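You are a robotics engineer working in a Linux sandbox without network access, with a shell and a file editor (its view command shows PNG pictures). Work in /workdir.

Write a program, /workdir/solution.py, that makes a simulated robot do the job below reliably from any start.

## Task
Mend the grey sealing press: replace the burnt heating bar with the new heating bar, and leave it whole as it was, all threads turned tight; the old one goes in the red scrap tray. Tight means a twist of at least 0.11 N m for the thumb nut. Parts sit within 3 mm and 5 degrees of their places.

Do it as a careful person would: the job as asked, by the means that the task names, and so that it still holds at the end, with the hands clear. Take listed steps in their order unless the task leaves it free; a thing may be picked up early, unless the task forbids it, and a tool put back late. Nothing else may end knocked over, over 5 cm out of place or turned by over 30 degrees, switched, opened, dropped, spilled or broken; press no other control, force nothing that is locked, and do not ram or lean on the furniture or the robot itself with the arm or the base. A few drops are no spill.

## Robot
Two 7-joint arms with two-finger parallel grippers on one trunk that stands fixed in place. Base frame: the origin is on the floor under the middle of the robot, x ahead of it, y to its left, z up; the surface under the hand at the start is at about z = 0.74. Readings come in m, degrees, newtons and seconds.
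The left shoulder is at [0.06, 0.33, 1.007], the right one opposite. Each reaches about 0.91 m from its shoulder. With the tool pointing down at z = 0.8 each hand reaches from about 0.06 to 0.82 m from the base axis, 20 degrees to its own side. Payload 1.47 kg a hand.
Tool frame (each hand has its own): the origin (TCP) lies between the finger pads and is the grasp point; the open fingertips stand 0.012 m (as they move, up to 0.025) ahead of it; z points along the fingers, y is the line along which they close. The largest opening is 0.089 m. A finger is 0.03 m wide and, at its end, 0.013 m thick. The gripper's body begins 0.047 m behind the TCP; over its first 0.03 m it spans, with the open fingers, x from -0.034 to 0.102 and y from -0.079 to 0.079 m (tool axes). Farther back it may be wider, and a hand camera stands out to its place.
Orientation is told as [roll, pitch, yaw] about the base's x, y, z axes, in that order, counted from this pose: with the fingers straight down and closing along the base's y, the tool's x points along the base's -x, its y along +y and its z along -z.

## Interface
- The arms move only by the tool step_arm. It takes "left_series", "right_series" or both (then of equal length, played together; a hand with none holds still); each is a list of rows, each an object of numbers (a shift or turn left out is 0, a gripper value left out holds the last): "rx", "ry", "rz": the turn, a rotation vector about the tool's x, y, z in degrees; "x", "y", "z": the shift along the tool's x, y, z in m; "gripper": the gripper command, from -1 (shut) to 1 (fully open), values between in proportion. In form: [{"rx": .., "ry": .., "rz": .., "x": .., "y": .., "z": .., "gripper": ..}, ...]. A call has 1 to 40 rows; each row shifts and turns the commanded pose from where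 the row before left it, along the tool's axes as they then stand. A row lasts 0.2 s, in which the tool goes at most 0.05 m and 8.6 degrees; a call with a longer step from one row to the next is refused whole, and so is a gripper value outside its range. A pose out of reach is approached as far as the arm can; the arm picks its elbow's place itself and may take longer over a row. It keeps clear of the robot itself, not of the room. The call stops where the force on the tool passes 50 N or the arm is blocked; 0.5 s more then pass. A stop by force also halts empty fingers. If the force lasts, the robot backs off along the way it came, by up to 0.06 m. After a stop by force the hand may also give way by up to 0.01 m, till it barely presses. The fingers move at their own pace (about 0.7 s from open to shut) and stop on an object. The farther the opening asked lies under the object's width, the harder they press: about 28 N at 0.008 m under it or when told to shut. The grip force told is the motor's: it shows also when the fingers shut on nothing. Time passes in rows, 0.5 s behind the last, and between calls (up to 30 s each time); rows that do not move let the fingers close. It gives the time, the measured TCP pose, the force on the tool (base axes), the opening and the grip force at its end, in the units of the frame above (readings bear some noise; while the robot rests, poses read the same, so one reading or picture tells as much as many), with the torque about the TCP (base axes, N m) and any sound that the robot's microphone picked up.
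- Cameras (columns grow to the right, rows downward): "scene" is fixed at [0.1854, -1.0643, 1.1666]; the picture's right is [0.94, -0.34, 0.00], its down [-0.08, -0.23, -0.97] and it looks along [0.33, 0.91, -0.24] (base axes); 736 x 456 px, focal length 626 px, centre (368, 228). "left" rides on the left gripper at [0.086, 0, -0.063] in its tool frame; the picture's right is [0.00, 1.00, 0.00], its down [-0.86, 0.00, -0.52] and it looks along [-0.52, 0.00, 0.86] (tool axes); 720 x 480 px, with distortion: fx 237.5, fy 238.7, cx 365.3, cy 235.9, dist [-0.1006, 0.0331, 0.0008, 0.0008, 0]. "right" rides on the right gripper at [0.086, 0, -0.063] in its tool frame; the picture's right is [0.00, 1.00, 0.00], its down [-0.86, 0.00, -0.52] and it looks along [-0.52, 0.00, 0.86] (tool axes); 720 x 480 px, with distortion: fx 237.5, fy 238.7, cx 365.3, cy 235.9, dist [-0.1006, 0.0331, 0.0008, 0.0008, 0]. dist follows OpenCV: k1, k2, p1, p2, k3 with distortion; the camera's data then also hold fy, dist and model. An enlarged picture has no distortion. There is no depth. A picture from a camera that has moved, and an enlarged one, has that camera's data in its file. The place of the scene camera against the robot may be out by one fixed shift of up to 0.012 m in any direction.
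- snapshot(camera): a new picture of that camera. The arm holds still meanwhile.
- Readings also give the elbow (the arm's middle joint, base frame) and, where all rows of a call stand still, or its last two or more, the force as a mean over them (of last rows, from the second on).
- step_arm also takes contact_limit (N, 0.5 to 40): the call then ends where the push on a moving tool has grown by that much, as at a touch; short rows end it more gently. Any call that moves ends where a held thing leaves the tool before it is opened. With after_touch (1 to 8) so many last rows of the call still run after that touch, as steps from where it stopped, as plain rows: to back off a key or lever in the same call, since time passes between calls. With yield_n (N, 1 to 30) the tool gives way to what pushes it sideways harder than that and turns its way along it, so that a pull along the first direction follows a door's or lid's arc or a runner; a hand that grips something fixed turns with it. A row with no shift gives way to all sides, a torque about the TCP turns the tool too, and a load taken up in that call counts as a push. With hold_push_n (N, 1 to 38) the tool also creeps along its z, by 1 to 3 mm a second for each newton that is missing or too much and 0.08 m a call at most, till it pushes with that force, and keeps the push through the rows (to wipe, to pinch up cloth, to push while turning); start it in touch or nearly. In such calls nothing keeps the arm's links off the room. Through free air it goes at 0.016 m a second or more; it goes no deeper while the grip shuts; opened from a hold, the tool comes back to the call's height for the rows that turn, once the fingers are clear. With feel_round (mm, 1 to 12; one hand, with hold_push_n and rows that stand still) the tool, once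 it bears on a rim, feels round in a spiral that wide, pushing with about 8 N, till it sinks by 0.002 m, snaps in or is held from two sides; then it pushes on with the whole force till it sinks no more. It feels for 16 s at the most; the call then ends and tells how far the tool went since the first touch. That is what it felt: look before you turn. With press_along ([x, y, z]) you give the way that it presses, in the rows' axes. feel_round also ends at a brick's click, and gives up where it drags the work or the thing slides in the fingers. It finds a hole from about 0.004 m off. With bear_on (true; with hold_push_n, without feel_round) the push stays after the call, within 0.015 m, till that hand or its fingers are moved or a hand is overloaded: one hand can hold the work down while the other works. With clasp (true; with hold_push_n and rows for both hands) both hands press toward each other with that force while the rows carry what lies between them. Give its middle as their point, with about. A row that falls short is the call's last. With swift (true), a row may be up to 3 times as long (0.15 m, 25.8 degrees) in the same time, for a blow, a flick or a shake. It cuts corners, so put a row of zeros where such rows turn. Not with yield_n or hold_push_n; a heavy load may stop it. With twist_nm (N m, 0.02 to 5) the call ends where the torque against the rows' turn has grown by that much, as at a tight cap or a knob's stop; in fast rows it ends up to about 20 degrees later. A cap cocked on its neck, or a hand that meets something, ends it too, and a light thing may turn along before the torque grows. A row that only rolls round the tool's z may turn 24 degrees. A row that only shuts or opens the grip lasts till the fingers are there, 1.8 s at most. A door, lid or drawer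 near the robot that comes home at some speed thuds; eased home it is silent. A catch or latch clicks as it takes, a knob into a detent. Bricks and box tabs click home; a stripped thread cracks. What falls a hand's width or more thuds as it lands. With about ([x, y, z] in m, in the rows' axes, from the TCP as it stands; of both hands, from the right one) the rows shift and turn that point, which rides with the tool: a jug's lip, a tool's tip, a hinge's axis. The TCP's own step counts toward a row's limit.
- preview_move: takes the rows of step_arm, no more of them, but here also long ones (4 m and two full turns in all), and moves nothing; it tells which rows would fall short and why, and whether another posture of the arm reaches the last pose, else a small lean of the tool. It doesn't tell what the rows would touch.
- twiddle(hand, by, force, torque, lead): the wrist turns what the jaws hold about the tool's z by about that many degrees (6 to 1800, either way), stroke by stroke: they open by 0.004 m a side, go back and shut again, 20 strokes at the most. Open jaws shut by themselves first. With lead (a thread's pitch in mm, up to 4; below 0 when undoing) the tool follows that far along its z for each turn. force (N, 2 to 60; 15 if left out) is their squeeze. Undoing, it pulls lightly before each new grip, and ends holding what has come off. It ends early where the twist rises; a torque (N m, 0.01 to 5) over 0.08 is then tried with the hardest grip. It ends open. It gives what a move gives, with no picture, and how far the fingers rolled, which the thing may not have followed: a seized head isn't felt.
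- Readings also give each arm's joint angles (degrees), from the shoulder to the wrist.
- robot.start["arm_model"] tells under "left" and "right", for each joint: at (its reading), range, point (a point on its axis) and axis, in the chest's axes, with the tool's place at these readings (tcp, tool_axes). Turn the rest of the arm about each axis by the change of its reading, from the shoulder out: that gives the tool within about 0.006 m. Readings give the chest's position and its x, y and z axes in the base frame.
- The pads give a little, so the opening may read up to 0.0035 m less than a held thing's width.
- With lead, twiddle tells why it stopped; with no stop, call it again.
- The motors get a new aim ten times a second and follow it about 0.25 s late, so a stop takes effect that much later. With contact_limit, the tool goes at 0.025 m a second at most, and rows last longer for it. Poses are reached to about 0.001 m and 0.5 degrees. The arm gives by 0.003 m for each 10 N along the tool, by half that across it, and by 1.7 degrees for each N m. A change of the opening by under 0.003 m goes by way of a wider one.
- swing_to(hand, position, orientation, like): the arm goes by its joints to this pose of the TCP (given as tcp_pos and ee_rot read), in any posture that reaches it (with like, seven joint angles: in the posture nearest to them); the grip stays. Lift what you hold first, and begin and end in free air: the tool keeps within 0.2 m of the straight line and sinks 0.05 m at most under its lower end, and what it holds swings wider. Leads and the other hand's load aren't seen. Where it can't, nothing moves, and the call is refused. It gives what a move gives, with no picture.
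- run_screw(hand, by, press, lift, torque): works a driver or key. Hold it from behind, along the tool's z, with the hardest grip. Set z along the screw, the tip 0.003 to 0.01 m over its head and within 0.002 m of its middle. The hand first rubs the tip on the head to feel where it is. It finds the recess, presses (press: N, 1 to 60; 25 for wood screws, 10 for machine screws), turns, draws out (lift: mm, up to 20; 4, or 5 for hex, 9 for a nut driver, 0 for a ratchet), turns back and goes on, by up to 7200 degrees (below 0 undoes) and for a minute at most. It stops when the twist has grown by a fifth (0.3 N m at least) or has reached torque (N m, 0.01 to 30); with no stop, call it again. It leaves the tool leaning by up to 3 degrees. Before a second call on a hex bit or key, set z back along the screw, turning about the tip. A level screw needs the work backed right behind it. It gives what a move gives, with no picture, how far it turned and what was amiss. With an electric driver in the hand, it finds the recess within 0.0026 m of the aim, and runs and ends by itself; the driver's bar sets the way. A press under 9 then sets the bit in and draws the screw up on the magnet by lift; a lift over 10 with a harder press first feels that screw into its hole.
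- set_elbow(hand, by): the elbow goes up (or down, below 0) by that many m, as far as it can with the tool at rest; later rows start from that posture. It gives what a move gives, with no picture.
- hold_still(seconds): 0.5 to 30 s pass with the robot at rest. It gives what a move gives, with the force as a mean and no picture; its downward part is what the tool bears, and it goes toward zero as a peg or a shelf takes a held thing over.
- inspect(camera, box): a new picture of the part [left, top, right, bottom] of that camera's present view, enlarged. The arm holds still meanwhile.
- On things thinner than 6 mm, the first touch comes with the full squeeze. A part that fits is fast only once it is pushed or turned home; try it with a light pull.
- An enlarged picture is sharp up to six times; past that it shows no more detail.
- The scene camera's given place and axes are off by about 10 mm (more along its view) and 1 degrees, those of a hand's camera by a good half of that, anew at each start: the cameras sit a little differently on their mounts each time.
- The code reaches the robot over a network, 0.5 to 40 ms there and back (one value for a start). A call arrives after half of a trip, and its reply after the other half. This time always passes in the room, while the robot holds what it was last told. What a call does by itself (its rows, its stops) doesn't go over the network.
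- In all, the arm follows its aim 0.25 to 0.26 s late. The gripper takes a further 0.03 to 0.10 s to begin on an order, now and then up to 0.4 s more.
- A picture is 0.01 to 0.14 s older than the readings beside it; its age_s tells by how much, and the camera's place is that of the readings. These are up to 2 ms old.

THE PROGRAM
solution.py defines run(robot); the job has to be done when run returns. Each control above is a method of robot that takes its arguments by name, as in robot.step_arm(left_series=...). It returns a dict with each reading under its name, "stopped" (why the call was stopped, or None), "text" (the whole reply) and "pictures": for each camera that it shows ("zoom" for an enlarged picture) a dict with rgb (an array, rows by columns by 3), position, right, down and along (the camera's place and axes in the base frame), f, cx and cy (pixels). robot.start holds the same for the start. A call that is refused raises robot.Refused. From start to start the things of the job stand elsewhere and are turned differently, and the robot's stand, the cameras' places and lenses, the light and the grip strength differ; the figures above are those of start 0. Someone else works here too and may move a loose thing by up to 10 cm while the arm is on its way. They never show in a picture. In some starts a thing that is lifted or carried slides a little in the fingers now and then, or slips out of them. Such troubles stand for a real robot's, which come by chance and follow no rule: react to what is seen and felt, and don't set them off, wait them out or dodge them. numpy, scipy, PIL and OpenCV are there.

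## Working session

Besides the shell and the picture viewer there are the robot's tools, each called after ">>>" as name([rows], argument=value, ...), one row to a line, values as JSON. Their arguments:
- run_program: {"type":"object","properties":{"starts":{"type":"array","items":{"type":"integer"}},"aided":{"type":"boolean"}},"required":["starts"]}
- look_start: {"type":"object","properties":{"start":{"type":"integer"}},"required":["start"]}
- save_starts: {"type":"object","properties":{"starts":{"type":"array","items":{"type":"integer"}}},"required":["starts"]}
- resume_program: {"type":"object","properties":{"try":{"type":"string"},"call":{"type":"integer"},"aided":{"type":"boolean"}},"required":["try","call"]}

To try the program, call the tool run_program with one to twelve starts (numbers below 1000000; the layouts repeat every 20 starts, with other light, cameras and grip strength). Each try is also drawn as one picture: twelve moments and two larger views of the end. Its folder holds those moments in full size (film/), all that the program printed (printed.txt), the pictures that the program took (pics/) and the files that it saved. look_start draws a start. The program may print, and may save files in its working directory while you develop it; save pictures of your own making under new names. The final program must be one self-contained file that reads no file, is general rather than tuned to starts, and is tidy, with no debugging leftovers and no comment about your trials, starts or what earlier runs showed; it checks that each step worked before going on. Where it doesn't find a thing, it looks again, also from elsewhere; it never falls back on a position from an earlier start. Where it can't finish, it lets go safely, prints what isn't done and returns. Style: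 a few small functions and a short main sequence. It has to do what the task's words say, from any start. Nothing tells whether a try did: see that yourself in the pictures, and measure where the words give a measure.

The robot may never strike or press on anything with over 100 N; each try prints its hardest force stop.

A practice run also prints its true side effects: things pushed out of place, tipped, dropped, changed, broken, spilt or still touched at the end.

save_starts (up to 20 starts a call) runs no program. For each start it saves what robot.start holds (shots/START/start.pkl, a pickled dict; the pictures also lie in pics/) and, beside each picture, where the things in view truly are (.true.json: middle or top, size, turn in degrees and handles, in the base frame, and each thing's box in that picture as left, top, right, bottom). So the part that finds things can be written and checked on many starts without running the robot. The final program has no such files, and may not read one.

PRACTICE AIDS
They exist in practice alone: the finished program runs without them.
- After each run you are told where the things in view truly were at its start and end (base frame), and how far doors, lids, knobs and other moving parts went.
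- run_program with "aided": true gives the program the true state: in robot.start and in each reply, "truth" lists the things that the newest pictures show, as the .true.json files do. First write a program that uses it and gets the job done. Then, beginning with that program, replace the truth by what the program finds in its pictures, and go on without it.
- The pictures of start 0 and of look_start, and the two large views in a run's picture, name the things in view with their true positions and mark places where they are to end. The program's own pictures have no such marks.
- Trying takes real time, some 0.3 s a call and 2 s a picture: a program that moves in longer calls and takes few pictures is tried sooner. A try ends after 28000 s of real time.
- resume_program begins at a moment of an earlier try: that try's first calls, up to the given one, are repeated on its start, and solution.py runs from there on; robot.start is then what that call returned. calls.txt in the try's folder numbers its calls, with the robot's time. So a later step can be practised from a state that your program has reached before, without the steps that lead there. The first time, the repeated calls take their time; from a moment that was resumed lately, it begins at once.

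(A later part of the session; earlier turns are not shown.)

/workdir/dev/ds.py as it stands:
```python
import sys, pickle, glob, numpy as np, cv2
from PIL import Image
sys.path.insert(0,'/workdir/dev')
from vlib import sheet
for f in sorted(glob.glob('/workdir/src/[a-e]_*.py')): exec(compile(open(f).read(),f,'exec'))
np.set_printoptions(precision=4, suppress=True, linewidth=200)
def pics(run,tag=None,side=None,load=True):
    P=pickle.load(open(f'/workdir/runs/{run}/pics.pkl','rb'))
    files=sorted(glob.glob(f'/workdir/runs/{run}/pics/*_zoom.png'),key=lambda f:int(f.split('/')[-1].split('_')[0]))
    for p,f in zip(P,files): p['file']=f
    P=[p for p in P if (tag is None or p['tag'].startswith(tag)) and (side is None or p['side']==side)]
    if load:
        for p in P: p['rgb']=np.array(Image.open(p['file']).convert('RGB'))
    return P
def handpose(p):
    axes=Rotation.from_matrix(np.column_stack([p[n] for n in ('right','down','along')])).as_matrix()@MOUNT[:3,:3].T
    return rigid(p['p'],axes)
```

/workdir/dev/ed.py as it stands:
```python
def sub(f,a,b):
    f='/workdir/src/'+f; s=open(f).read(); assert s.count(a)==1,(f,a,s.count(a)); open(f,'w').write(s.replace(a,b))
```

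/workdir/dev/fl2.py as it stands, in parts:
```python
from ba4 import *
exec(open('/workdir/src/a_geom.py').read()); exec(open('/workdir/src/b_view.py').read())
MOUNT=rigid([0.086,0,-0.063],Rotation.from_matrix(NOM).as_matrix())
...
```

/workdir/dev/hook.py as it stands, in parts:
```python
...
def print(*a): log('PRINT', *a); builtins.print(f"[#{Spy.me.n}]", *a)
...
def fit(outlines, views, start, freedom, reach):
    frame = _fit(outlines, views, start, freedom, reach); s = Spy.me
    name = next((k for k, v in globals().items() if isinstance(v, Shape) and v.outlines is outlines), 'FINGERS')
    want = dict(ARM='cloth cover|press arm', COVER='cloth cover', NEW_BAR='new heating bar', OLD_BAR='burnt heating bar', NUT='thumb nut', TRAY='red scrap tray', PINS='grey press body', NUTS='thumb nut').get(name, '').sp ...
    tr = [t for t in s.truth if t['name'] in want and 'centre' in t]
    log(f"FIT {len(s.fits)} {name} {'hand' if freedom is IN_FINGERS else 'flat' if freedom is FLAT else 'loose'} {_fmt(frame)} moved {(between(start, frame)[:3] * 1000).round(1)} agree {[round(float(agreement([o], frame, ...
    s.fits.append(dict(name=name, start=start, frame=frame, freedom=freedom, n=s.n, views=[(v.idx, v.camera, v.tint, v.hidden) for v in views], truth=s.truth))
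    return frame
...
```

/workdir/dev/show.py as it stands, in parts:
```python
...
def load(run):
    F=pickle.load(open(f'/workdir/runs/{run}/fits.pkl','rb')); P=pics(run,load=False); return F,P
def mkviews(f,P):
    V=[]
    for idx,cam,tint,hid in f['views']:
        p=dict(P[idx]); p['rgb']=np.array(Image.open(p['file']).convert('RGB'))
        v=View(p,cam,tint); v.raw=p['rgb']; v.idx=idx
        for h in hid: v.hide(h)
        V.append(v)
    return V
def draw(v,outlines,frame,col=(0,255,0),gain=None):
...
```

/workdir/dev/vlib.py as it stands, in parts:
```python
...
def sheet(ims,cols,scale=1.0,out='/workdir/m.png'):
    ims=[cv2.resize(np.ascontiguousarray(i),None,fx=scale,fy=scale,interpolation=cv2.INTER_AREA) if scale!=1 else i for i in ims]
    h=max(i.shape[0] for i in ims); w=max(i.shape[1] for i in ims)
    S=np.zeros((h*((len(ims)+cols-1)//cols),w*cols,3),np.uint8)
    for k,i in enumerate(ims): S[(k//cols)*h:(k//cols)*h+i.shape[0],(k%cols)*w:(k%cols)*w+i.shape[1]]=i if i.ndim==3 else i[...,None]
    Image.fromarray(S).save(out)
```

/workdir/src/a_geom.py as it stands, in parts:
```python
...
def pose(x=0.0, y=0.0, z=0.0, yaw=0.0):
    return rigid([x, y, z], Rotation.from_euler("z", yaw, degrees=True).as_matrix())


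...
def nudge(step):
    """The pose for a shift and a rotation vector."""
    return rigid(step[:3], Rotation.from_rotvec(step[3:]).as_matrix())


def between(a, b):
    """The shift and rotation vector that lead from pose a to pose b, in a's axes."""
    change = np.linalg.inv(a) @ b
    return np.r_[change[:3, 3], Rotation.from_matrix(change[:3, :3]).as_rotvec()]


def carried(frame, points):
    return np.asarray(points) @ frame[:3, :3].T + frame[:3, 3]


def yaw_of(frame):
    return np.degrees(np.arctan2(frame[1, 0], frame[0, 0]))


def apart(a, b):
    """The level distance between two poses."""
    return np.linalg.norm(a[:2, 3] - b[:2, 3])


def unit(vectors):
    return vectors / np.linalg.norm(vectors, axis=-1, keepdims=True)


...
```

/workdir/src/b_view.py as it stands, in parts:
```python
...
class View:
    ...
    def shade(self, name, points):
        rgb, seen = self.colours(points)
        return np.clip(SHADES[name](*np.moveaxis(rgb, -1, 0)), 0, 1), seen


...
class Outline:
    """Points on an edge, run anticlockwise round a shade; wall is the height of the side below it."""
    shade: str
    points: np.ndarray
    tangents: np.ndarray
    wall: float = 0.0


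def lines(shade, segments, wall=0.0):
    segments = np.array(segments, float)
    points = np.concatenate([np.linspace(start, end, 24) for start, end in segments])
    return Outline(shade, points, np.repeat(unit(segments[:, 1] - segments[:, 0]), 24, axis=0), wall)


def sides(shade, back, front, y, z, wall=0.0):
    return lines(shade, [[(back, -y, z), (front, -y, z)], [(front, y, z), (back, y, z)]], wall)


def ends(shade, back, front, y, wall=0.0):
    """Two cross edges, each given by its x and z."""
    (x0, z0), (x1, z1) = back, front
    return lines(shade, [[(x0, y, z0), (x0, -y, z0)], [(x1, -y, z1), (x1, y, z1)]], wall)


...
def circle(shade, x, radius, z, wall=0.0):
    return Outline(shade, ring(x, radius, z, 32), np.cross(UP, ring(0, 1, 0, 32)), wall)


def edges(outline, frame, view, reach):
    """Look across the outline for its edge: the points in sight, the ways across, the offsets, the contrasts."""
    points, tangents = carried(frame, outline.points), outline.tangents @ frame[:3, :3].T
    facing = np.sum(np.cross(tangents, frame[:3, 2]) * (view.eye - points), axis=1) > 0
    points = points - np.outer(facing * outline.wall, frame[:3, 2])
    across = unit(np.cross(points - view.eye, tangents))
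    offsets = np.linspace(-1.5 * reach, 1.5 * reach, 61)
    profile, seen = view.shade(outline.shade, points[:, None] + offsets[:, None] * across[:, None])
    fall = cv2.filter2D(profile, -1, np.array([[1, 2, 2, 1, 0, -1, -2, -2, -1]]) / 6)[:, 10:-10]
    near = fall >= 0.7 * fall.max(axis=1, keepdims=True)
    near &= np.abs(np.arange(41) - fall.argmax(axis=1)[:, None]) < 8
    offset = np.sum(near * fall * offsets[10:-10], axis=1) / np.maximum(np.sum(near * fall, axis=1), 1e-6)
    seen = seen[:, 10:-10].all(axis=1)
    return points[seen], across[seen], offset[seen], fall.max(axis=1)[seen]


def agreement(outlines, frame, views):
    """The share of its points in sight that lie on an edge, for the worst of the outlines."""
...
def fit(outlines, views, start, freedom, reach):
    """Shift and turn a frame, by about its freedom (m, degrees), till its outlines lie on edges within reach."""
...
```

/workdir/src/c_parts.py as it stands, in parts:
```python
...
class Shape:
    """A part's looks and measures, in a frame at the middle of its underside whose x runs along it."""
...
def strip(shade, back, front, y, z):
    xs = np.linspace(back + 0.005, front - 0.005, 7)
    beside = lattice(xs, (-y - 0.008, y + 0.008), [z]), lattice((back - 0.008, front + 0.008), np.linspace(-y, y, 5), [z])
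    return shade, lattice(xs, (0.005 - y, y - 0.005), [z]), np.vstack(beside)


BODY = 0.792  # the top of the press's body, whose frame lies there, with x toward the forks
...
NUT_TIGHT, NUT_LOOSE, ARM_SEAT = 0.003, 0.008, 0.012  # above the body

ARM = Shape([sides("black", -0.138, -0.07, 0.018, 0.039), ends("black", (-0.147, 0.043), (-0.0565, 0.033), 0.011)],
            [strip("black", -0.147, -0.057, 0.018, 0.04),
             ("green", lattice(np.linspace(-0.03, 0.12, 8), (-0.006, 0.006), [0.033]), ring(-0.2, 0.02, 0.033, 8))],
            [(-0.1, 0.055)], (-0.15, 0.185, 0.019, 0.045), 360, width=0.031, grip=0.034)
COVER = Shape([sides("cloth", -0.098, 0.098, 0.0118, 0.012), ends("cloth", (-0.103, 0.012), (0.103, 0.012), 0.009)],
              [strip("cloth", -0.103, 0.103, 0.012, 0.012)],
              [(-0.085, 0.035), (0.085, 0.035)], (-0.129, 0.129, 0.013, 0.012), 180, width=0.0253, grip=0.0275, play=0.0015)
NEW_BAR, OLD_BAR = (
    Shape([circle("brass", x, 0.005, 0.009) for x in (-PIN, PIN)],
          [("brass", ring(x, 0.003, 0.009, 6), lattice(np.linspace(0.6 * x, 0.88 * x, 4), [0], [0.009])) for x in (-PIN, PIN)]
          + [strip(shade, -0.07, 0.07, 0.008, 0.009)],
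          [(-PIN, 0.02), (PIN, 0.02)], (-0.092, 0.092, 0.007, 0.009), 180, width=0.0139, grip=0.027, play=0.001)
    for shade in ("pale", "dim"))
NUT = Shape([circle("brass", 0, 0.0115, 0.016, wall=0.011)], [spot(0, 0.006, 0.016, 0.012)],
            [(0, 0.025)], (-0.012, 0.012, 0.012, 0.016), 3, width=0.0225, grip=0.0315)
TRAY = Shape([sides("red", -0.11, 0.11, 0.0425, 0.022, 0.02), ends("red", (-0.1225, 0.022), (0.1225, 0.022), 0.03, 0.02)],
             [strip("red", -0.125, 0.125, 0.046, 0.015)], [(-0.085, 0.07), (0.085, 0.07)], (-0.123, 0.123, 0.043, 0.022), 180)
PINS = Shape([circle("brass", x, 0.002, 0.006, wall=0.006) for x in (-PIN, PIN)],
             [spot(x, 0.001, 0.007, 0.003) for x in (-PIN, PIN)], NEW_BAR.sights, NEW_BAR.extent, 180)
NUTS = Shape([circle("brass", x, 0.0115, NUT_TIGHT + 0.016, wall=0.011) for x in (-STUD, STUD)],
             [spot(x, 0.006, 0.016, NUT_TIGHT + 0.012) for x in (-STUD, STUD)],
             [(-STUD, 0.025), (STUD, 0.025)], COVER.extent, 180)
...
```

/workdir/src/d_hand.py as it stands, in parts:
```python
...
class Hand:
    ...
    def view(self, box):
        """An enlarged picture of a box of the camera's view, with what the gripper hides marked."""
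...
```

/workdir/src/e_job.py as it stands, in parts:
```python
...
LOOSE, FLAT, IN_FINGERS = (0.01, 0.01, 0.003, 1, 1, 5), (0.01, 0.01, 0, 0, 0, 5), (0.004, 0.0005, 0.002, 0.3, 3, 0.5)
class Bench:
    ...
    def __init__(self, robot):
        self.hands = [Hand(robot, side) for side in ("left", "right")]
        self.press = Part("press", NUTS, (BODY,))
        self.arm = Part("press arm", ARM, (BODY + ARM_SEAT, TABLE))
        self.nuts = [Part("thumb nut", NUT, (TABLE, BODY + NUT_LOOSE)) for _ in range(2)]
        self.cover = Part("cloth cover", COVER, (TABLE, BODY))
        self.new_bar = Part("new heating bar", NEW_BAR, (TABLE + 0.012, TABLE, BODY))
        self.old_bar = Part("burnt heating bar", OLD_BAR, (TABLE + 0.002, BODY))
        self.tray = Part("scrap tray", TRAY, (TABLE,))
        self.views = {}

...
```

View /workdir/m.png

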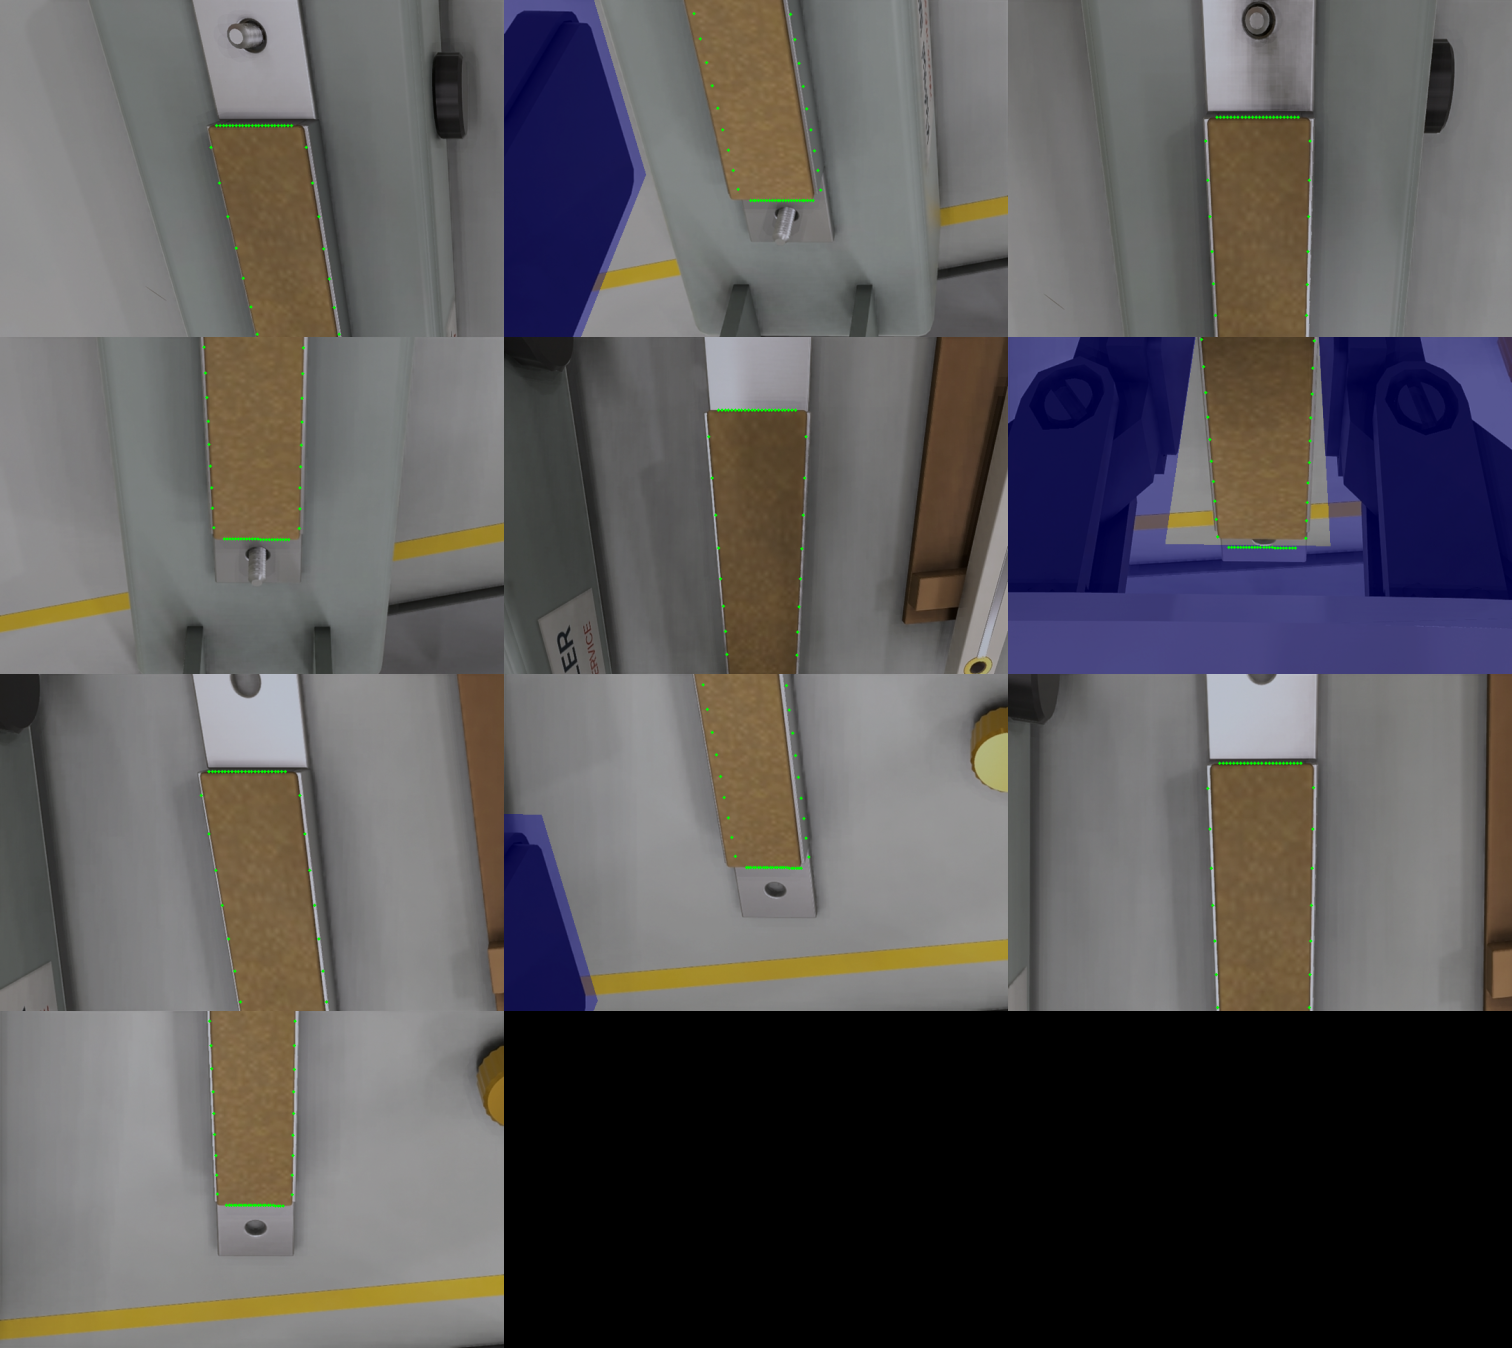

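```bash
cd /workdir/dev && python - <<'EOF'
from ed import sub
sub('b_view.py','''    """Points on an edge, run anticlockwise round a shade; wall is the height of the side below it."""
    shade: str
    points: np.ndarray
    tangents: np.ndarray
    wall: float = 0.0


def lines(shade, segments, wall=0.0):
    segments = np.array(segments, float)
    points = np.concatenate([np.linspace(start, end, 24) for start, end in segments])
    return Outline(shade, points, np.repeat(unit(segments[:, 1] - segments[:, 0]), 24, axis=0), wall)


def sides(shade, back, front, y, z, wall=0.0):
    return lines(shade, [[(back, -y, z), (front, -y, z)], [(front, y, z), (back, y, z)]], wall)


def ends(shade, back, front, y, wall=0.0):
    """Two cross edges, each given by its x and z."""
    (x0, z0), (x1, z1) = back, front
    return lines(shade, [[(x0, y, z0), (x0, -y, z0)], [(x1, -y, z1), (x1, y, z1)]], wall)
''','''    """Points on an edge, run anticlockwise round a shade."""
    shade: str
    points: np.ndarray
    tangents: np.ndarray
    wall: float = 0.0  # the height of the side below the edge
    rounding: float = 0.0  # the radius by which the surface stands off from the points


def lines(shade, segments, **options):
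    segments = np.array(segments, float)
    points = np.concatenate([np.linspace(start, end, 24) for start, end in segments])
    return Outline(shade, points, np.repeat(unit(segments[:, 1] - segments[:, 0]), 24, axis=0), **options)


def sides(shade, back, front, y, z, **options):
    return lines(shade, [[(back, -y, z), (front, -y, z)], [(front, y, z), (back, y, z)]], **options)


def ends(shade, back, front, y, z, **options):
    return lines(shade, [[(back, y, z), (back, -y, z)], [(front, -y, z), (front, y, z)]], **options)
''')
sub('b_view.py','''    across = unit(np.cross(points - view.eye, tangents))
''','''    across = unit(np.cross(points - view.eye, tangents))
    points = points + outline.rounding * across
''')
sub('c_parts.py','ends("black", (-0.147, 0.043), (-0.0565, 0.033), 0.011)','ends("black", -0.147, -0.0565, 0.011, 0.04)')
sub('c_parts.py','ends("cloth", (-0.103, 0.012), (0.103, 0.012), 0.009)','ends("cloth", -0.103, 0.103, 0.009, 0.012)')
sub('c_parts.py','sides("red", -0.11, 0.11, 0.0425, 0.022, 0.02), ends("red", (-0.1225, 0.022), (0.1225, 0.022), 0.03, 0.02)','sides("red", -0.11, 0.11, 0.0425, 0.022, wall=0.02), ends("red", -0.1225, 0.1225, 0.03, 0.022, wall=0.02)')
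EOF
cat > refit.py <<'EOF'
from show import *
from scipy.optimize import least_squares
TN=dict(ARM='press arm', COVER='cloth cover', NEW_BAR='new heating bar', OLD_BAR='burnt heating bar', NUT='thumb nut', TRAY='red scrap tray', PINS='grey press body', NUTS='cloth cover')
def trueframe(f):
    ts=[t for t in f['truth'] if t['name']==TN[f['name']] and 'centre' in t]
    if not ts: return None
    t=min(ts,key=lambda t:np.linalg.norm(np.array(t['centre'][:2])-f['frame'][:2,3]))
    if t['tilt']>0.5: return None
    yaw=t['yaw']
    if f['name']=='NUT': yaw=yaw_of(f['frame'])
    elif abs((yaw-yaw_of(f['frame'])+180)%360-180)>90: yaw+=180
    z=t['foot_top_z'][0]
    T=pose(*t['centre'][:2],z,yaw)
    if f['name']=='ARM': T=T@pose(-0.015)
    if f['name']=='PINS':
        T=pose(*t['centre'][:2],BODY,yaw); T=T@pose(-0.021)
    return T
def gather(name,runs,hand=False):
    D=[]
    for run in runs:
        F,P=load(run); seen=set()
        for i,f in enumerate(F):
            if f['name']!=name or (f['freedom'][2]==0.002)!=hand: continue
            T=trueframe(f)
            if T is None or apart(T,f['frame'])>0.015: continue
            key=tuple(np.round(T[:3,3]*200))+tuple(np.round(f['views'][0][1][:3,3]*100))
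            if key in seen: continue
            seen.add(key); D.append((run,i,T,mkviews(f,P)))
    return D
def support(o,T,v,reach):
    "returns points (part frame), normal(part frame), offset, contrast, index"
    p,a,off,c=edges(o,T,v,reach)
    return carried(np.linalg.inv(T),p),a@T[:3,:3],off,c
def joint(make,p0,D,reaches=(0.005,0.004,0.003,0.002,0.0015,0.001,0.001),zfree=0.0003):
    p=np.array(p0,float); Ts=[d[2] for d in D]; n=len(p)
    for reach in reaches:
        A=[];b=[];W=[]
        O=make(p); 
        for k,(run,i,T0,V) in enumerate(D):
            T=Ts[k]
            for v in V:
                for j,o in enumerate(O):
                    def geo(o):
                        pts,tg=carried(T,o.points),o.tangents@T[:3,:3].T
                        facing=np.sum(np.cross(tg,T[:3,2])*(v.eye-pts),axis=1)>0
                        pts=pts-np.outer(facing*o.wall,T[:3,2]); ac=unit(np.cross(pts-v.eye,tg)); return pts+o.rounding*ac,ac
                    pts,ac=geo(o); P_,a_,off,c=edges(o,T,v,reach)
                    if not len(off): continue
                    idx=np.array([np.argmin(np.linalg.norm(pts-q,axis=1)) for q in P_])
                    row=np.zeros((len(off),n+4*len(D)))
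                    for m in range(n):
                        q=p.copy(); q[m]+=1e-5; row[:,m]=np.sum((geo(make(q)[j])[0]-pts)[idx]*a_,axis=1)/1e-5
                    row[:,n+4*k:n+4*k+3]=a_@T[:3,:3]; row[:,n+4*k+3]=np.cross(P_-T[:3,3],a_)@T[:3,2]
                    A.append(row); b.append(off); W.append(np.clip(c/0.2,0,1))
        A=np.vstack(A); b=np.concatenate(b); W=np.concatenate(W)
        pri=np.r_[np.full(n,0.05),np.tile([1/0.0004,1/0.0004,1/zfree,1/np.radians(0.4)],len(D))*0.0006]
        cur=np.r_[np.zeros(n),np.concatenate([between(d[2],T)[[0,1,2,5]] for d,T in zip(D,Ts)])]
        x=np.zeros(A.shape[1])
        for sc in (1,.5,.3,.2,.15):
            r=b-A@x; w=W/(1+(r/(sc*reach))**2)
            x=np.linalg.solve(A.T*w@A+np.diag(pri**2),A.T*w@b-pri**2*cur)
        p+=x[:n]
        Ts=[T@nudge(np.r_[x[n+4*k:n+4*k+3],0,0,x[n+4*k+3]]) for k,T in enumerate(Ts)]
    r=b-A@x
    print('params',(p*1000).round(2),'median |r|',round(np.median(np.abs(r[W>0.4]))*1000,3),'inl',np.mean(np.abs(r)<0.0005).round(2))
    return p,Ts
def check(O,D,freedom=None):
    for run,i,T,V in D:
        fr=fit(O,V,T@pose(0.002,-0.002,0,1),freedom or LOOSE,0.005); e=between(T,fr)
        print(run,i,len(V),(e[:3]*1000).round(1),np.degrees(e[3:]).round(1),[round(float(agreement([o],fr,V)),2) for o in O])
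R16=[f'016_start{s}' for s in (0,1,3,6,12,14)]
EOF
cat > r1.py <<'EOF'
from refit import *
D=gather('COVER',R16); print(len(D))
mk=lambda p:[sides("cloth",-0.09,0.09,p[0],p[1]),ends("cloth",-p[2],p[2],0.009,p[1])]
p,Ts=joint(mk,[0.0118,0.012,0.099],D); check(mk(p),D)
D=gather('ARM',R16); print(len(D))
mk=lambda p:[sides("black",-0.135,-0.07,p[0],p[1],wall=p[2],rounding=p[3]),ends("black",p[4],p[5],0.01,p[1],wall=p[6],rounding=p[3])]
p,Ts=joint(mk,[0.014,0.039,0.02,0.006,-0.143,-0.062,0.006],D,reaches=(0.008,0.006,0.005,0.004,0.003,0.002,0.0015,0.001,0.001)); check(mk(p),D)
sheet([draw(v,mk(p),T) for d,T in list(zip(D,Ts))[:6] for v in d[3]],4,0.5)
EOF
python r1.py
```

```text
5
params [11.49 11.71 97.84] median |r| 0.071 inl 1.0
016_start3 14 4 [-0.2  0.7 -0.4] [-0.3  0.3 -0.2] [1.0, 1.0]
016_start12 14 4 [ 0.6 -0.4 -0.6] [-0.7 -0.4  0.3] [1.0, 1.0]
016_start12 16 4 [-0.2  0.  -0.1] [-0.2  0.1 -0.1] [1.0, 1.0]
016_start12 25 4 [ 0.1 -0.2 -0.3] [-0.3 -0.1  0. ] [1.0, 1.0]
016_start12 28 4 [ 0.3 -0.5 -0.1] [-1.  -0.1 -0.5] [1.0, 1.0]
11
params [   9.99   37.1     8.4     8.7  -140.94  -63.99    7.51] median |r| 0.051 inl 1.0
016_start0 4 2 [-0.8  0.3  0. ] [0.2 0.2 0.2] [0.93, 1.0]
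016_start0 8 2 [0.2 0.  0.3] [ 0.8 -0.3 -0.4] [0.94, 1.0]
016_start0 9 2 [ 0.3 -0.   0.4] [ 0.8 -0.5 -0.4] [0.94, 1.0]
016_start1 4 2 [0.2 0.  0.1] [ 0.3 -0.2  0.1] [0.98, 1.0]
016_start3 4 2 [0.6 0.1 1. ] [ 0.2 -0.3 -0.4] [0.97, 1.0]
016_start3 6 2 [ 0.8 -0.8 -0.3] [-0.1  0.   0.1] [0.94, 1.0]
016_start6 4 2 [-0.3  0.  -0.2] [0.1 0.2 0.4] [0.97, 1.0]
016_start6 10 2 [ 0.1  0.8 -0.9] [ 0.1  0.3 -0.2] [1.0, 1.0]
016_start12 4 2 [ 0.  -0.7 -0.6] [-0.3  0.4  0.2] [1.0, 1.0]
016_start12 6 2 [-0.4 -0.2 -0.7] [-0.   0.3 -0.2] [0.98, 1.0]
016_start14 4 2 [-1.   1.5 -0.2] [ 1.5  0.6 -0.6] [1.0, 1.0]
```

View /workdir/m.png

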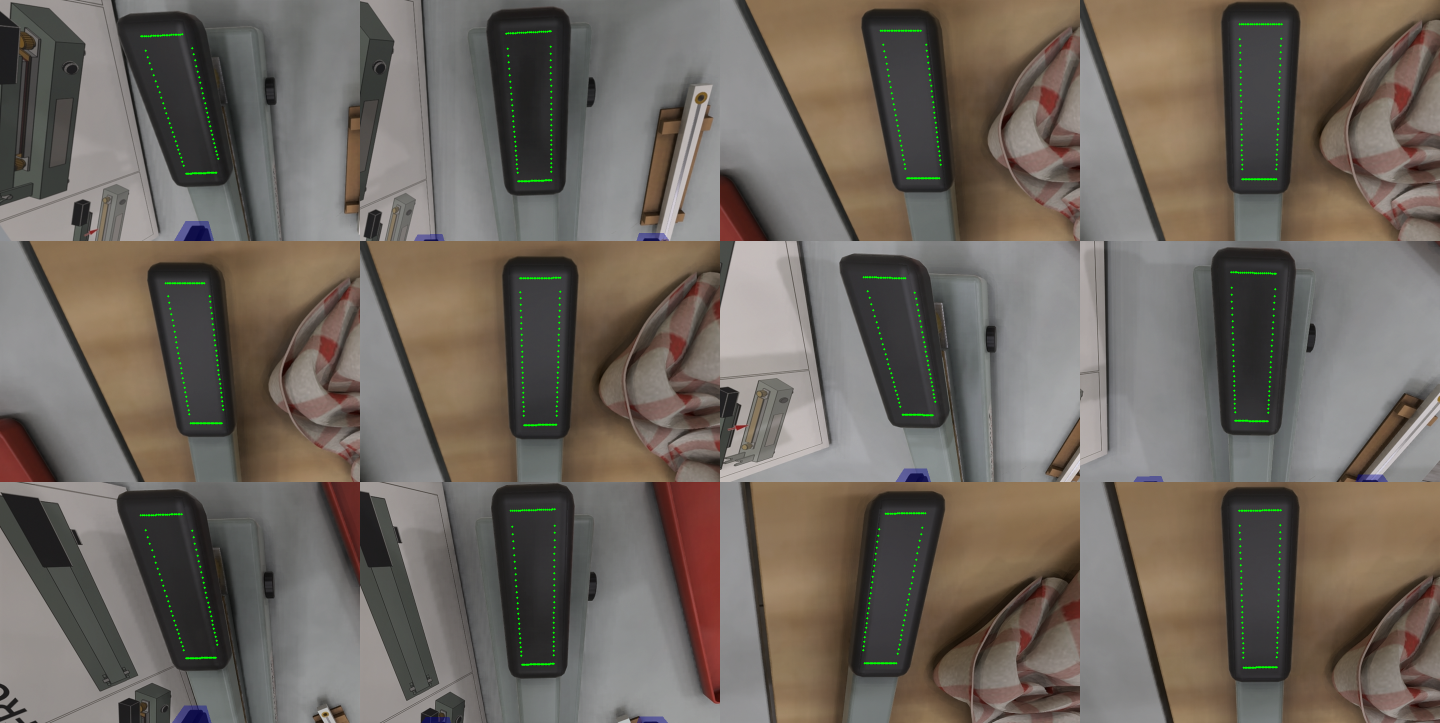

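```bash
cd /workdir/dev && cat > r2.py <<'EOF'
from refit import *
D=gather('NUT',R16); print(len(D))
mk=lambda p:[circle("brass",0,p[0],p[1],wall=p[2])]
p,Ts=joint(mk,[0.0115,0.016,0.011],D,reaches=(0.002,0.0015,0.001,0.001)); check(mk(p),D); check(mk(p),D,(0.01,0.01,0.003,0,0,0))
sheet([draw(v,mk(p),T) for d,T in list(zip(D,Ts))[:6] for v in d[3]],4,0.5)
D=gather('NEW_BAR',R16)+gather('OLD_BAR',R16); print(len(D))
mk=lambda p:[circle("brass",x*p[2],p[0],p[1]) for x in (-1,1)]
p,Ts=joint(mk,[0.005,0.009,0.082],D,reaches=(0.002,0.0015,0.001,0.001)); check(mk(p),D)
EOF
python r2.py
```

```text
12
params [11.3  14.88 11.31] median |r| 0.172 inl 0.88
016_start3 8 2 [ 0.  -0.3 -0.2] [-0.2  0.6  1. ] [0.94]
016_start3 10 2 [ 0.9 -0.5  0.1] [ 0.  -0.4  1. ] [0.91]
016_start3 11 2 [-0.1  0.4  0.5] [-0.1 -0.2  1. ] [0.88]
016_start3 13 2 [-0.1  0.1 -0.6] [ 0.2 -0.3  1. ] [0.92]
016_start6 12 2 [-0.2  0.1 -0.7] [0.3 0.4 1. ] [0.92]
016_start6 14 2 [ 0.5 -0.5 -0. ] [-0.3 -0.5  1. ] [0.91]
016_start6 15 2 [ 0.1  0.2 -0.1] [ 0.  -0.3  1. ] [0.94]
016_start6 17 2 [-0.2  0.3  0.7] [ 0.1 -0.5  1. ] [0.92]
016_start12 8 2 [-0.   0.1  0.2] [-0.2  0.4  1. ] [0.94]
016_start12 10 2 [0.3 0.1 0.6] [-0.2 -0.6  1. ] [0.88]
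016_start12 11 2 [0.2 0.2 0.5] [-0.1 -0.2  1. ] [0.83]
016_start12 13 2 [0.5 0.2 0.2] [-0.2 -0.6  1. ] [0.89]
016_start3 8 2 [ 0.1 -0.3 -0.2] [-0.  0.  1.] [0.94]
016_start3 10 2 [ 0.8 -0.5  0.1] [-0. -0.  1.] [0.91]
016_start3 11 2 [-0.2  0.5  0.5] [-0. -0.  1.] [0.86]
016_start3 13 2 [-0.2  0.1 -0.6] [ 0. -0.  1.] [0.91]
016_start6 12 2 [-0.1  0.  -0.7] [0. 0. 1.] [0.92]
016_start6 14 2 [ 0.3 -0.5 -0.1] [-0. -0.  1.] [0.88]
016_start6 15 2 [ 0.   0.2 -0.1] [-0. -0.  1.] [0.94]
016_start6 17 2 [-0.3  0.3  0.7] [ 0. -0.  1.] [0.92]
016_start12 8 2 [0.1 0.2 0.2] [-0.  0.  1.] [0.95]
016_start12 10 2 [0.2 0.2 0.6] [-0. -0.  1.] [0.88]
016_start12 11 2 [0.2 0.2 0.5] [-0. -0.  1.] [0.83]
016_start12 13 2 [0.3 0.3 0.4] [-0. -0.  1.] [0.89]
6
params [ 4.93  9.48 81.87] median |r| 0.072 inl 0.95
016_start12 21 4 [-0.2 -0.6 -0.1] [ 0.  -0.2  0. ] [1.0, 1.0]
016_start12 24 4 [ 0.3 -0.3  0.2] [ 0.  -0.   0.1] [0.97, 1.0]
016_start12 26 2 [ 0.2 -0.3  0. ] [ 0.1 -0.1  0.1] [1.0, 1.0]
016_start12 34 2 [-0.   0.2  0.2] [-0.  -0.1 -0. ] [1.0, 1.0]
016_start12 17 4 [ 0.5 -0.2 -0.4] [-0.3 -0.1 -0.6] [1.0, 1.0]
016_start12 20 4 [-0.6  0.2  0.5] [0.2 0.4 0.3] [1.0, 1.0]
```

View /workdir/m.png

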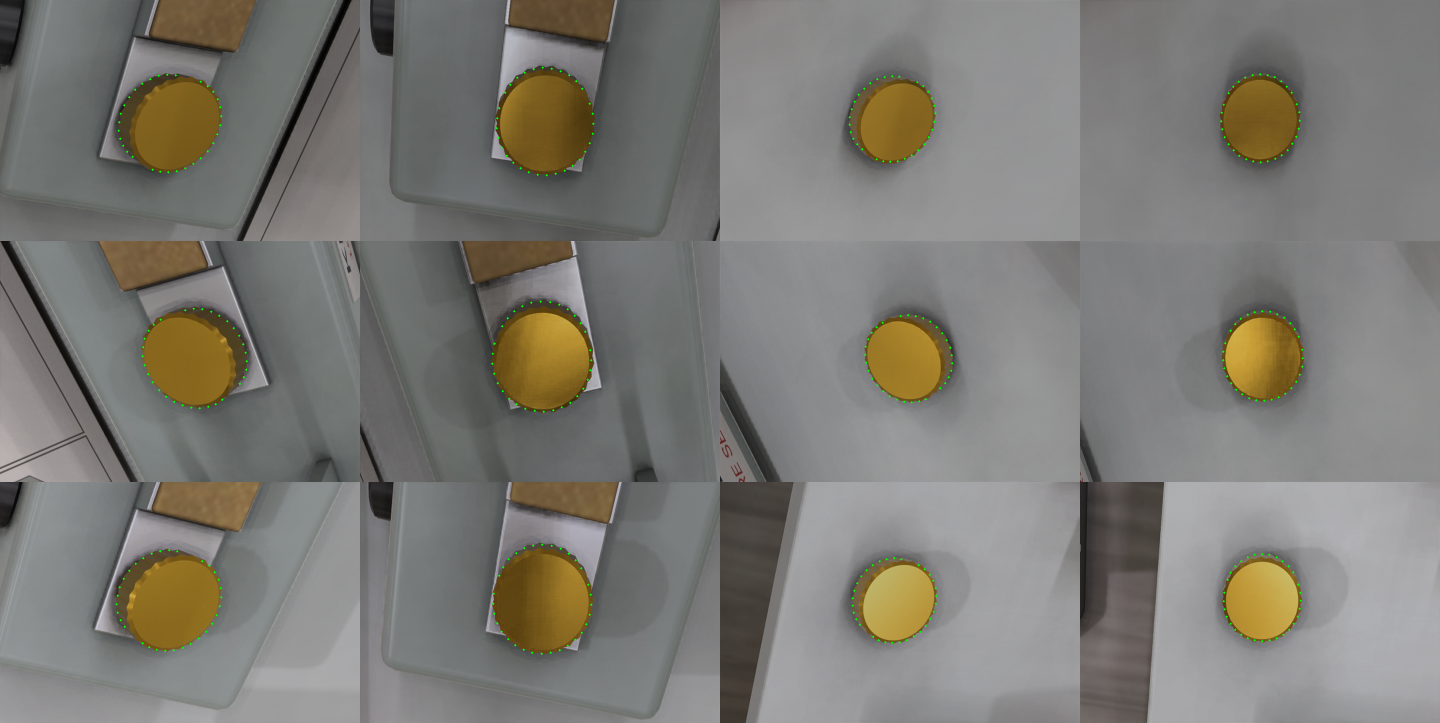

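```bash
cd /workdir/dev && python - <<'EOF'
from ed import sub
sub('c_parts.py','''[sides("black", -0.138, -0.07, 0.018, 0.039), ends("black", -0.147, -0.0565, 0.011, 0.04)]''','''[sides("black", -0.135, -0.07, 0.01, 0.0371, **HANDLE), ends("black", -0.141, -0.064, 0.009, 0.0371, **HANDLE)]''')
sub('c_parts.py','''
ARM = Shape(''','''HANDLE = dict(wall=0.008, rounding=0.0087)

ARM = Shape(''')
sub('c_parts.py','''[sides("cloth", -0.098, 0.098, 0.0118, 0.012), ends("cloth", -0.103, 0.103, 0.009, 0.012)],
              [strip("cloth", -0.103, 0.103, 0.012, 0.012)]''','''[sides("cloth", -0.093, 0.093, 0.0115, 0.0117), ends("cloth", -0.0978, 0.0978, 0.009, 0.0117)],
              [strip("cloth", -0.098, 0.098, 0.012, 0.012)]''')
sub('c_parts.py','circle("brass", x, 0.005, 0.009) for','circle("brass", x, 0.005, 0.0094) for')
sub('c_parts.py','circle("brass", 0, 0.0115, 0.016, wall=0.011)','circle("brass", 0, 0.0113, 0.0149, wall=0.0113)')
sub('c_parts.py','circle("brass", x, 0.0115, NUT_TIGHT + 0.016, wall=0.011)','circle("brass", x, 0.0113, NUT_TIGHT + 0.0149, wall=0.0113)')
EOF
python show.py 016_start12:18,22,12,23,27
```

```text
(no output)
```

View /workdir/m.png

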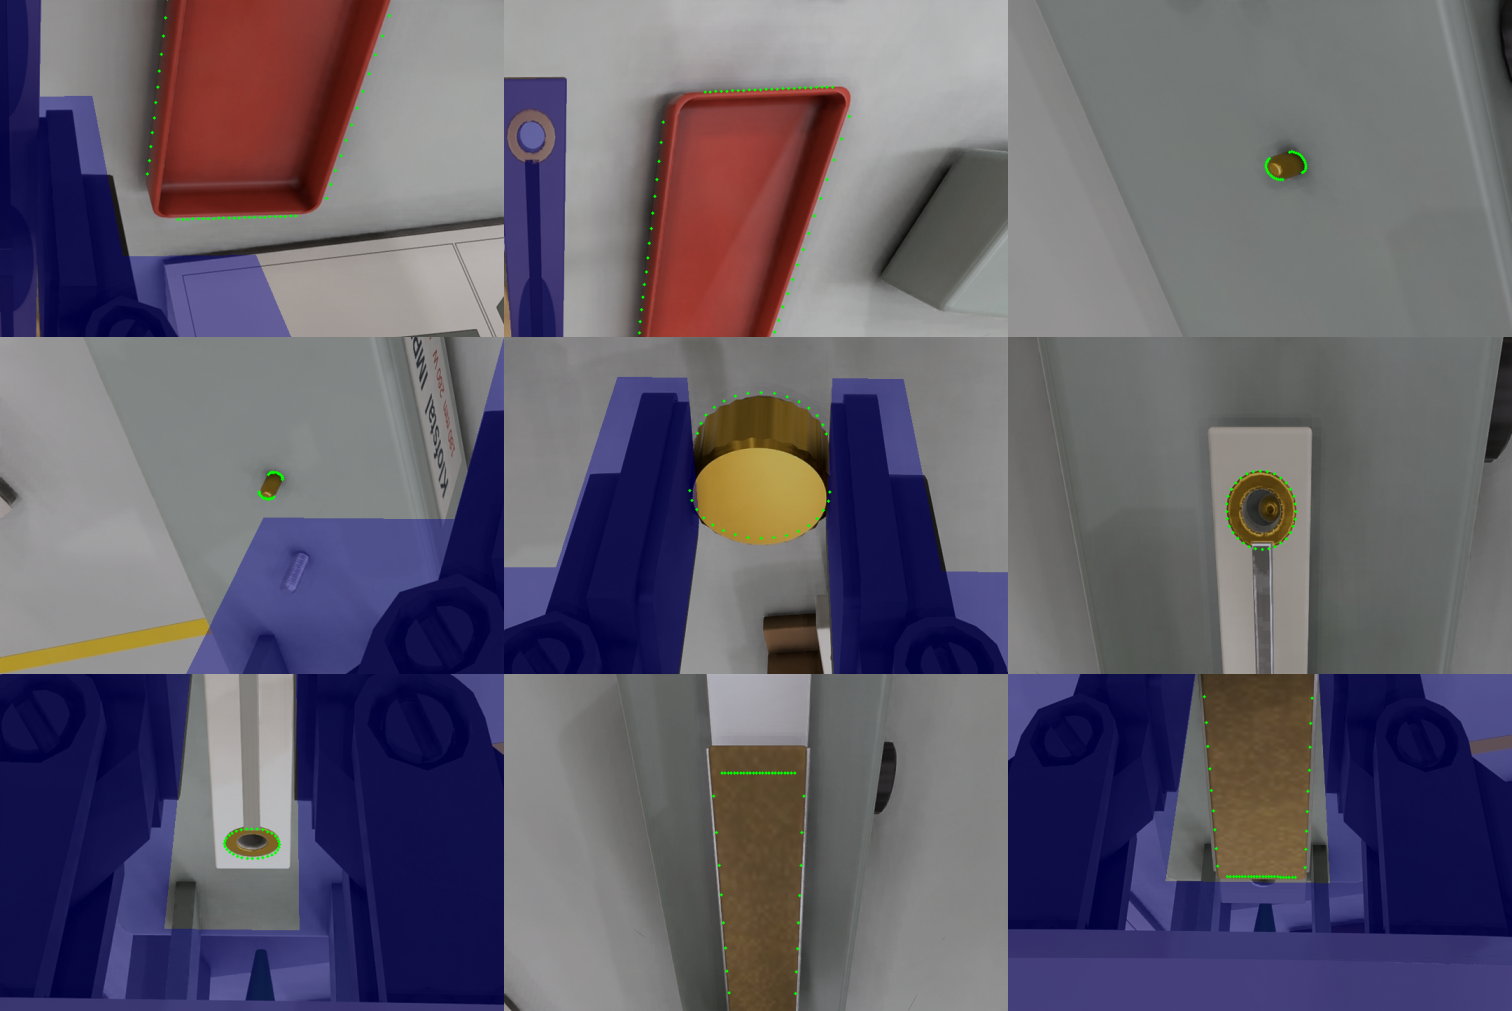

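```bash
cd /workdir && grep -B14 -A3 'slipped' runs/016_start3/log.txt | cut -c1-250; echo; tail -32 runs/016_start14/log.txt | cut -c1-330; echo; grep -B6 -A4 -m1 'out of reach' runs/016_start6/log.txt | cut -c1-400; echo;  grep -B6 -A4 -m1 'out of reach' runs/016_start12/log.txt | cut -c1-400
```

```text
  #331 t=455.5 r 1  p=[ 0.6207 -0.0665  0.8391] r=[  0.    2.2 -88.5] F=[0.4 0.2 0. ] Tz=-0.01 w=0.0454  
  #332 t=456.2 r 1  p=[ 0.6195 -0.0664  0.8402] r=[ -0.2   1.7 -88. ] F=[0.1 0.2 0.5] Tz=0.03 w=0.0454  
  #333 t=456.9 r 1  p=[ 0.6189 -0.0672  0.8402] r=[ -0.4   2.2 -88.3] F=[ 0.1 -0.1 -0.4] Tz=0.02 w=0.0454  
  #334 t=457.6 r 1  p=[ 0.6195 -0.0672  0.8402] r=[ -0.3   2.2 -88.3] F=[0.  0.8 0.4] Tz=-0.01 w=0.0454  
  #335 t=459.6 r 7 {'contact_limit': 6} p=[ 0.6194 -0.0667  0.8159] r=[ -0.2   2.1 -88.3] F=[-1.4  0.1  2.3] Tz=-0.02 w=0.0454  
  #336 t=460.3 r 1  p=[ 0.6193 -0.0667  0.8159] r=[ -0.2   2.1 -88.3] F=[-0.4  0.   2.1] Tz=-0.01 w=0.0454  
  #337 t=461.0 r 1  p=[ 0.6196 -0.0667  0.8157] r=[ -0.1   2.1 -88.3] F=[-1.5  0.3  4.4] Tz=-0.03 w=0.0454  
  #338 t=461.7 r 1  p=[ 0.6198 -0.0665  0.8156] r=[ -0.1   1.7 -88.4] F=[-1.9 -0.6  4.8] Tz=0.0 w=0.0454  
  #339 t=462.4 r 1  p=[ 0.6198 -0.0665  0.8157] r=[ -0.1   1.8 -88.3] F=[-1.5  0.8  4.4] Tz=-0.01 w=0.0454  
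  #340 t=463.1 r 1  p=[ 0.6198 -0.0665  0.8157] r=[ -0.1   1.8 -88.3] F=[-0.9  1.   4.3] Tz=-0.03 w=0.0454  
  #341 t=463.8 r 1  p=[ 0.6198 -0.0663  0.8159] r=[ -0.2   2.  -88.3] F=[-0.8 -0.6  4.5] Tz=0.0 w=0.0454  
  #342 t=465.1 r 1 g  p=[ 0.6203 -0.0667  0.8177] r=[  0.    2.2 -88.3] F=[ 0.  -0.5  8.1] Tz=0.07 w=0.0254  
  #343 t=467.4 r 9 {'contact_limit': 14} p=[ 0.6196 -0.0674  0.8385] r=[ -0.1   2.1 -88.3] F=[ 0.1  0.2 -1.2] Tz=0.0 w=0.0247  
  #344 t=468.6 r 3  p=[ 0.6196 -0.067   0.8968] r=[ -0.1   2.2 -88.3] F=[-0.4  0.1 -0.3] Tz=0.04 w=0.0022  
PRINT the cloth cover slipped out of the right hand; trying again
  #345 t=469.5 l 1 g  p=[0.3557 0.4487 1.0605] r=[ 0.  0. 60.] F=[-0.4  0.4  0.2] Tz=0.01 w=0.0888 STOP stopped in row 1 (right hand): the held thing left the tool; the commanded pose is now the 
  #346 t=470.6 r 1 g  p=[ 0.6197 -0.0672  0.8963] r=[ -0.1   2.1 -88.3] F=[0.7 0.2 0.6] Tz=-0.01 w=0.0298  
  #347 t=471.8 r 1 g  p=[ 0.6197 -0.0672  0.8963] r=[ -0.1   2.1 -88.3] F=[ 0.2 -0.2 -0.3] Tz=-0.01 w=0.0884  

PRINT the press arm does not go down into its place; trying again
  #84 t=98.4 l 1 g  p=[0.3611 0.4506 1.0597] r=[ 0.1  0.  60. ] F=[ 0.2 -0.3 -0.2] Tz=0.01 w=0.0891  
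  #85 t=99.9 r 5  p=[ 0.5789 -0.4125  0.9005] r=[ -0.3   9.3 176. ] F=[ 1.   1.  -3.3] Tz=-0.02 w=0.031  
STEP move #85 t=99.9 ['press arm', '[ 580. -412.  740.] [  0.   0. 176.]']
STEP put #85 t=99.9 ['right', '[ 580. -412.  740.] [  0.   0. 176.]']
  #86 t=103.9 r 9 {'contact_limit': 6} p=[ 0.5781 -0.4124  0.8158] r=[  0.    9.7 176.1] F=[ 0.3  0.2 -2.1] Tz=-0.01 w=0.031  
FIT 9 ARM hand [ 580.  -412.5  770.3] [  0.1   1.2 176.1] moved [-0.5 -0.  -1.9] agree [1.0, 1.0] [([0.582, -0.135, 0.798], -84.0, 0), ([0.568, -0.412, 0.782], -4.0, 6)]
  #89 t=105.8 r 1  p=[ 0.5788 -0.413   0.8172] r=[  0.    8.7 176.1] F=[ 0.4 -0.8 -2.2] Tz=-0.01 w=0.031  
  #90 t=106.6 r 1  p=[ 0.5787 -0.4115  0.8174] r=[ -0.1   8.7 176.1] F=[ 0.5  0.1 -2.7] Tz=0.0 w=0.031  
  #91 t=109.1 r 19 {'contact_limit': 4} p=[ 0.58   -0.4159  0.8063] r=[  0.1   8.9 176. ] F=[-2.  -2.6  8.2] Tz=0.02 w=0.0 STOP stopped in row 10 (right hand): the force on the tool changed by as much as was asked; the 
PRINT The press is not mended: the press arm slipped out of the right hand
  #92 t=110.1 r 5  p=[ 0.5804 -0.4125  0.8238] r=[ -0.1   9.1 176. ] F=[ 0.3 -0.8  2.6] Tz=0.0 w=0.0 STOP stopped in row 3 (right hand): the held thing left the tool; the commanded pose is now the 
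Traceback (most recent call last):
  File "solution.py", line 875, in run
    try: _run(s)
         ~~~~^^^
  File "solution.py", line 820, in run
    hand.withdraw()
    ~~~~~~~~~~~~~^^
  File "solution.py", line 428, in withdraw
    self.travel(pose(0.36, 0.45 * self.sign, 1.06, 60 * self.sign))
    ~~~~~~~~~~~^^^^^^^^^^^^^^^^^^^^^^^^^^^^^^^^^^^^^^^^^^^^^^^^^^^^
  File "solution.py", line 418, in travel
    self.rise()
    ~~~~~~~~~^^
  File "solution.py", line 414, in rise
    self.go(pose(z=TRAVEL - self.aim[2, 3]) @ self.aim, 0.02)
    ~~~~~~~^^^^^^^^^^^^^^^^^^^^^^^^^^^^^^^^^^^^^^^^^^^^^^^^^^
  File "solution.py", line 386, in go
    raise Trouble(f"the {self.side} hand fell short: {stopped or 'out of reach'}")
<run_path>.Trouble: the right hand fell short: stopped in row 3 (right hand): the held thing left the tool; the commanded pose is now the measured one


  #380 t=529.6 l 3  p=[0.6584 0.1987 0.8984] r=[ 0.1 -0.2 80.7] F=[-0.7 -0.1  0. ] Tz=0.0 w=0.0887  
  #383 t=532.3 l 2  p=[0.7167 0.1891 0.901 ] r=[ 0.1 -0.2 81.1] F=[ 0.1  0.3 -0.1] Tz=0.0 w=0.0887  
FIT 17 NUT loose [707.9 133.9 738.9] [-0.5 -0.7 81.1] moved [-1.5  0.1  0.9] agree [0.92] [([0.708, 0.134, 0.748], 64.0, 0), ([0.434, 0.076, 0.748], 86.0, 0)]
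STEP move #385 t=533.3 ['cloth cover', '[ 628. -154.  740.] [ 0.  0. 40.]']
  #386 t=537.1 l 12  p=[0.3585 0.4478 1.0615] r=[ 0.  -0.1 60.1] F=[ 0.  -0.7 -0.2] Tz=0.0 w=0.0887  
  #387 t=540.6 r 15  p=[0.5031 0.0751 0.8995] r=[ -0.2  -0.1 -93.2] F=[-0.1  0.1 -0.7] Tz=-0.01 w=0.0884  
  #388 t=541.5 r 2  p=[0.5398 0.0731 0.8997] r=[  0.1   0.  -93. ] F=[0.5 0.4 0.3] Tz=0.02 w=0.0884  ['right hand out of reach, approached as far as the arm can: row 2 (row 2: joint 1 at its end (1 is at the shoulder); short by 0.013 m and 0.0 degrees)']
PRINT the right hand fell short: out of reach; trying again
  #389 t=543.0 l 1 g  p=[0.3574 0.4485 1.0618] r=[-0.1 -0.1 60.2] F=[-0.3  0.2 -0.3] Tz=-0.01 w=0.0887  
  #390 t=543.7 r 1 g  p=[0.5401 0.0729 0.8999] r=[  0.2  -0.1 -93. ] F=[-0.2  0.8 -0.2] Tz=-0.01 w=0.0884  
STEP move #390 t=543.7 ['cloth cover', '[ 628. -154.  740.] [ 0.  0. 40.]']

  #476 t=615.4 l 1  p=[0.4889 0.0963 0.764 ] r=[ 0.1  2.7 82.1] F=[ 0.1  1.7 11.4] Tz=0.0 w=0.0456  
  #477 t=616.2 l 1  p=[0.4882 0.0965 0.764 ] r=[-0.2  3.  82.2] F=[ 0.   2.8 12.6] Tz=-0.11 w=0.0461  
  #478 t=616.9 l 1  p=[0.4886 0.0965 0.764 ] r=[-0.1  2.9 82.2] F=[-1.2  2.7 14.9] Tz=-0.14 w=0.0462  
  #479 t=617.6 l 1  p=[0.4884 0.0964 0.7638] r=[-0.1  2.7 82.2] F=[-0.2  4.7 19. ] Tz=-0.12 w=0.0466  
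  #480 t=619.1 l 1 g  p=[0.4868 0.0956 0.7656] r=[ 0.   2.7 82.1] F=[-5.8  4.6 25. ] Tz=0.14 w=0.0247  
  #481 t=621.4 l 9 {'contact_limit': 14} p=[0.4833 0.0943 0.7788] r=[ 0.3  3.3 81.7] F=[ 0.5  0.2 -1.4] Tz=-0.02 w=0.0247  
PRINT the left hand fell short: out of reach; trying again
  #482 t=623.4 l 7  p=[0.4845 0.096  0.9006] r=[ 0.3  3.3 81.7] F=[ 0.8  0.2 -0.8] Tz=0.0 w=0.0247  
  #483 t=624.8 r 1 g  p=[ 0.3592 -0.4496  1.0599] r=[ -0.3   0.1 -60. ] F=[ 0.  -0.3 -0.3] Tz=0.02 w=0.0887  
STEP move #483 t=624.8 ['cloth cover', 'press', '[0. 0. 0.] [0. 0. 0.]']
  #484 t=625.9 l 2  p=[0.4727 0.058  0.8998] r=[ 0.2  0.1 73.7] F=[-0.8  0.6 -1.4] Tz=0.02 w=0.0247  
```

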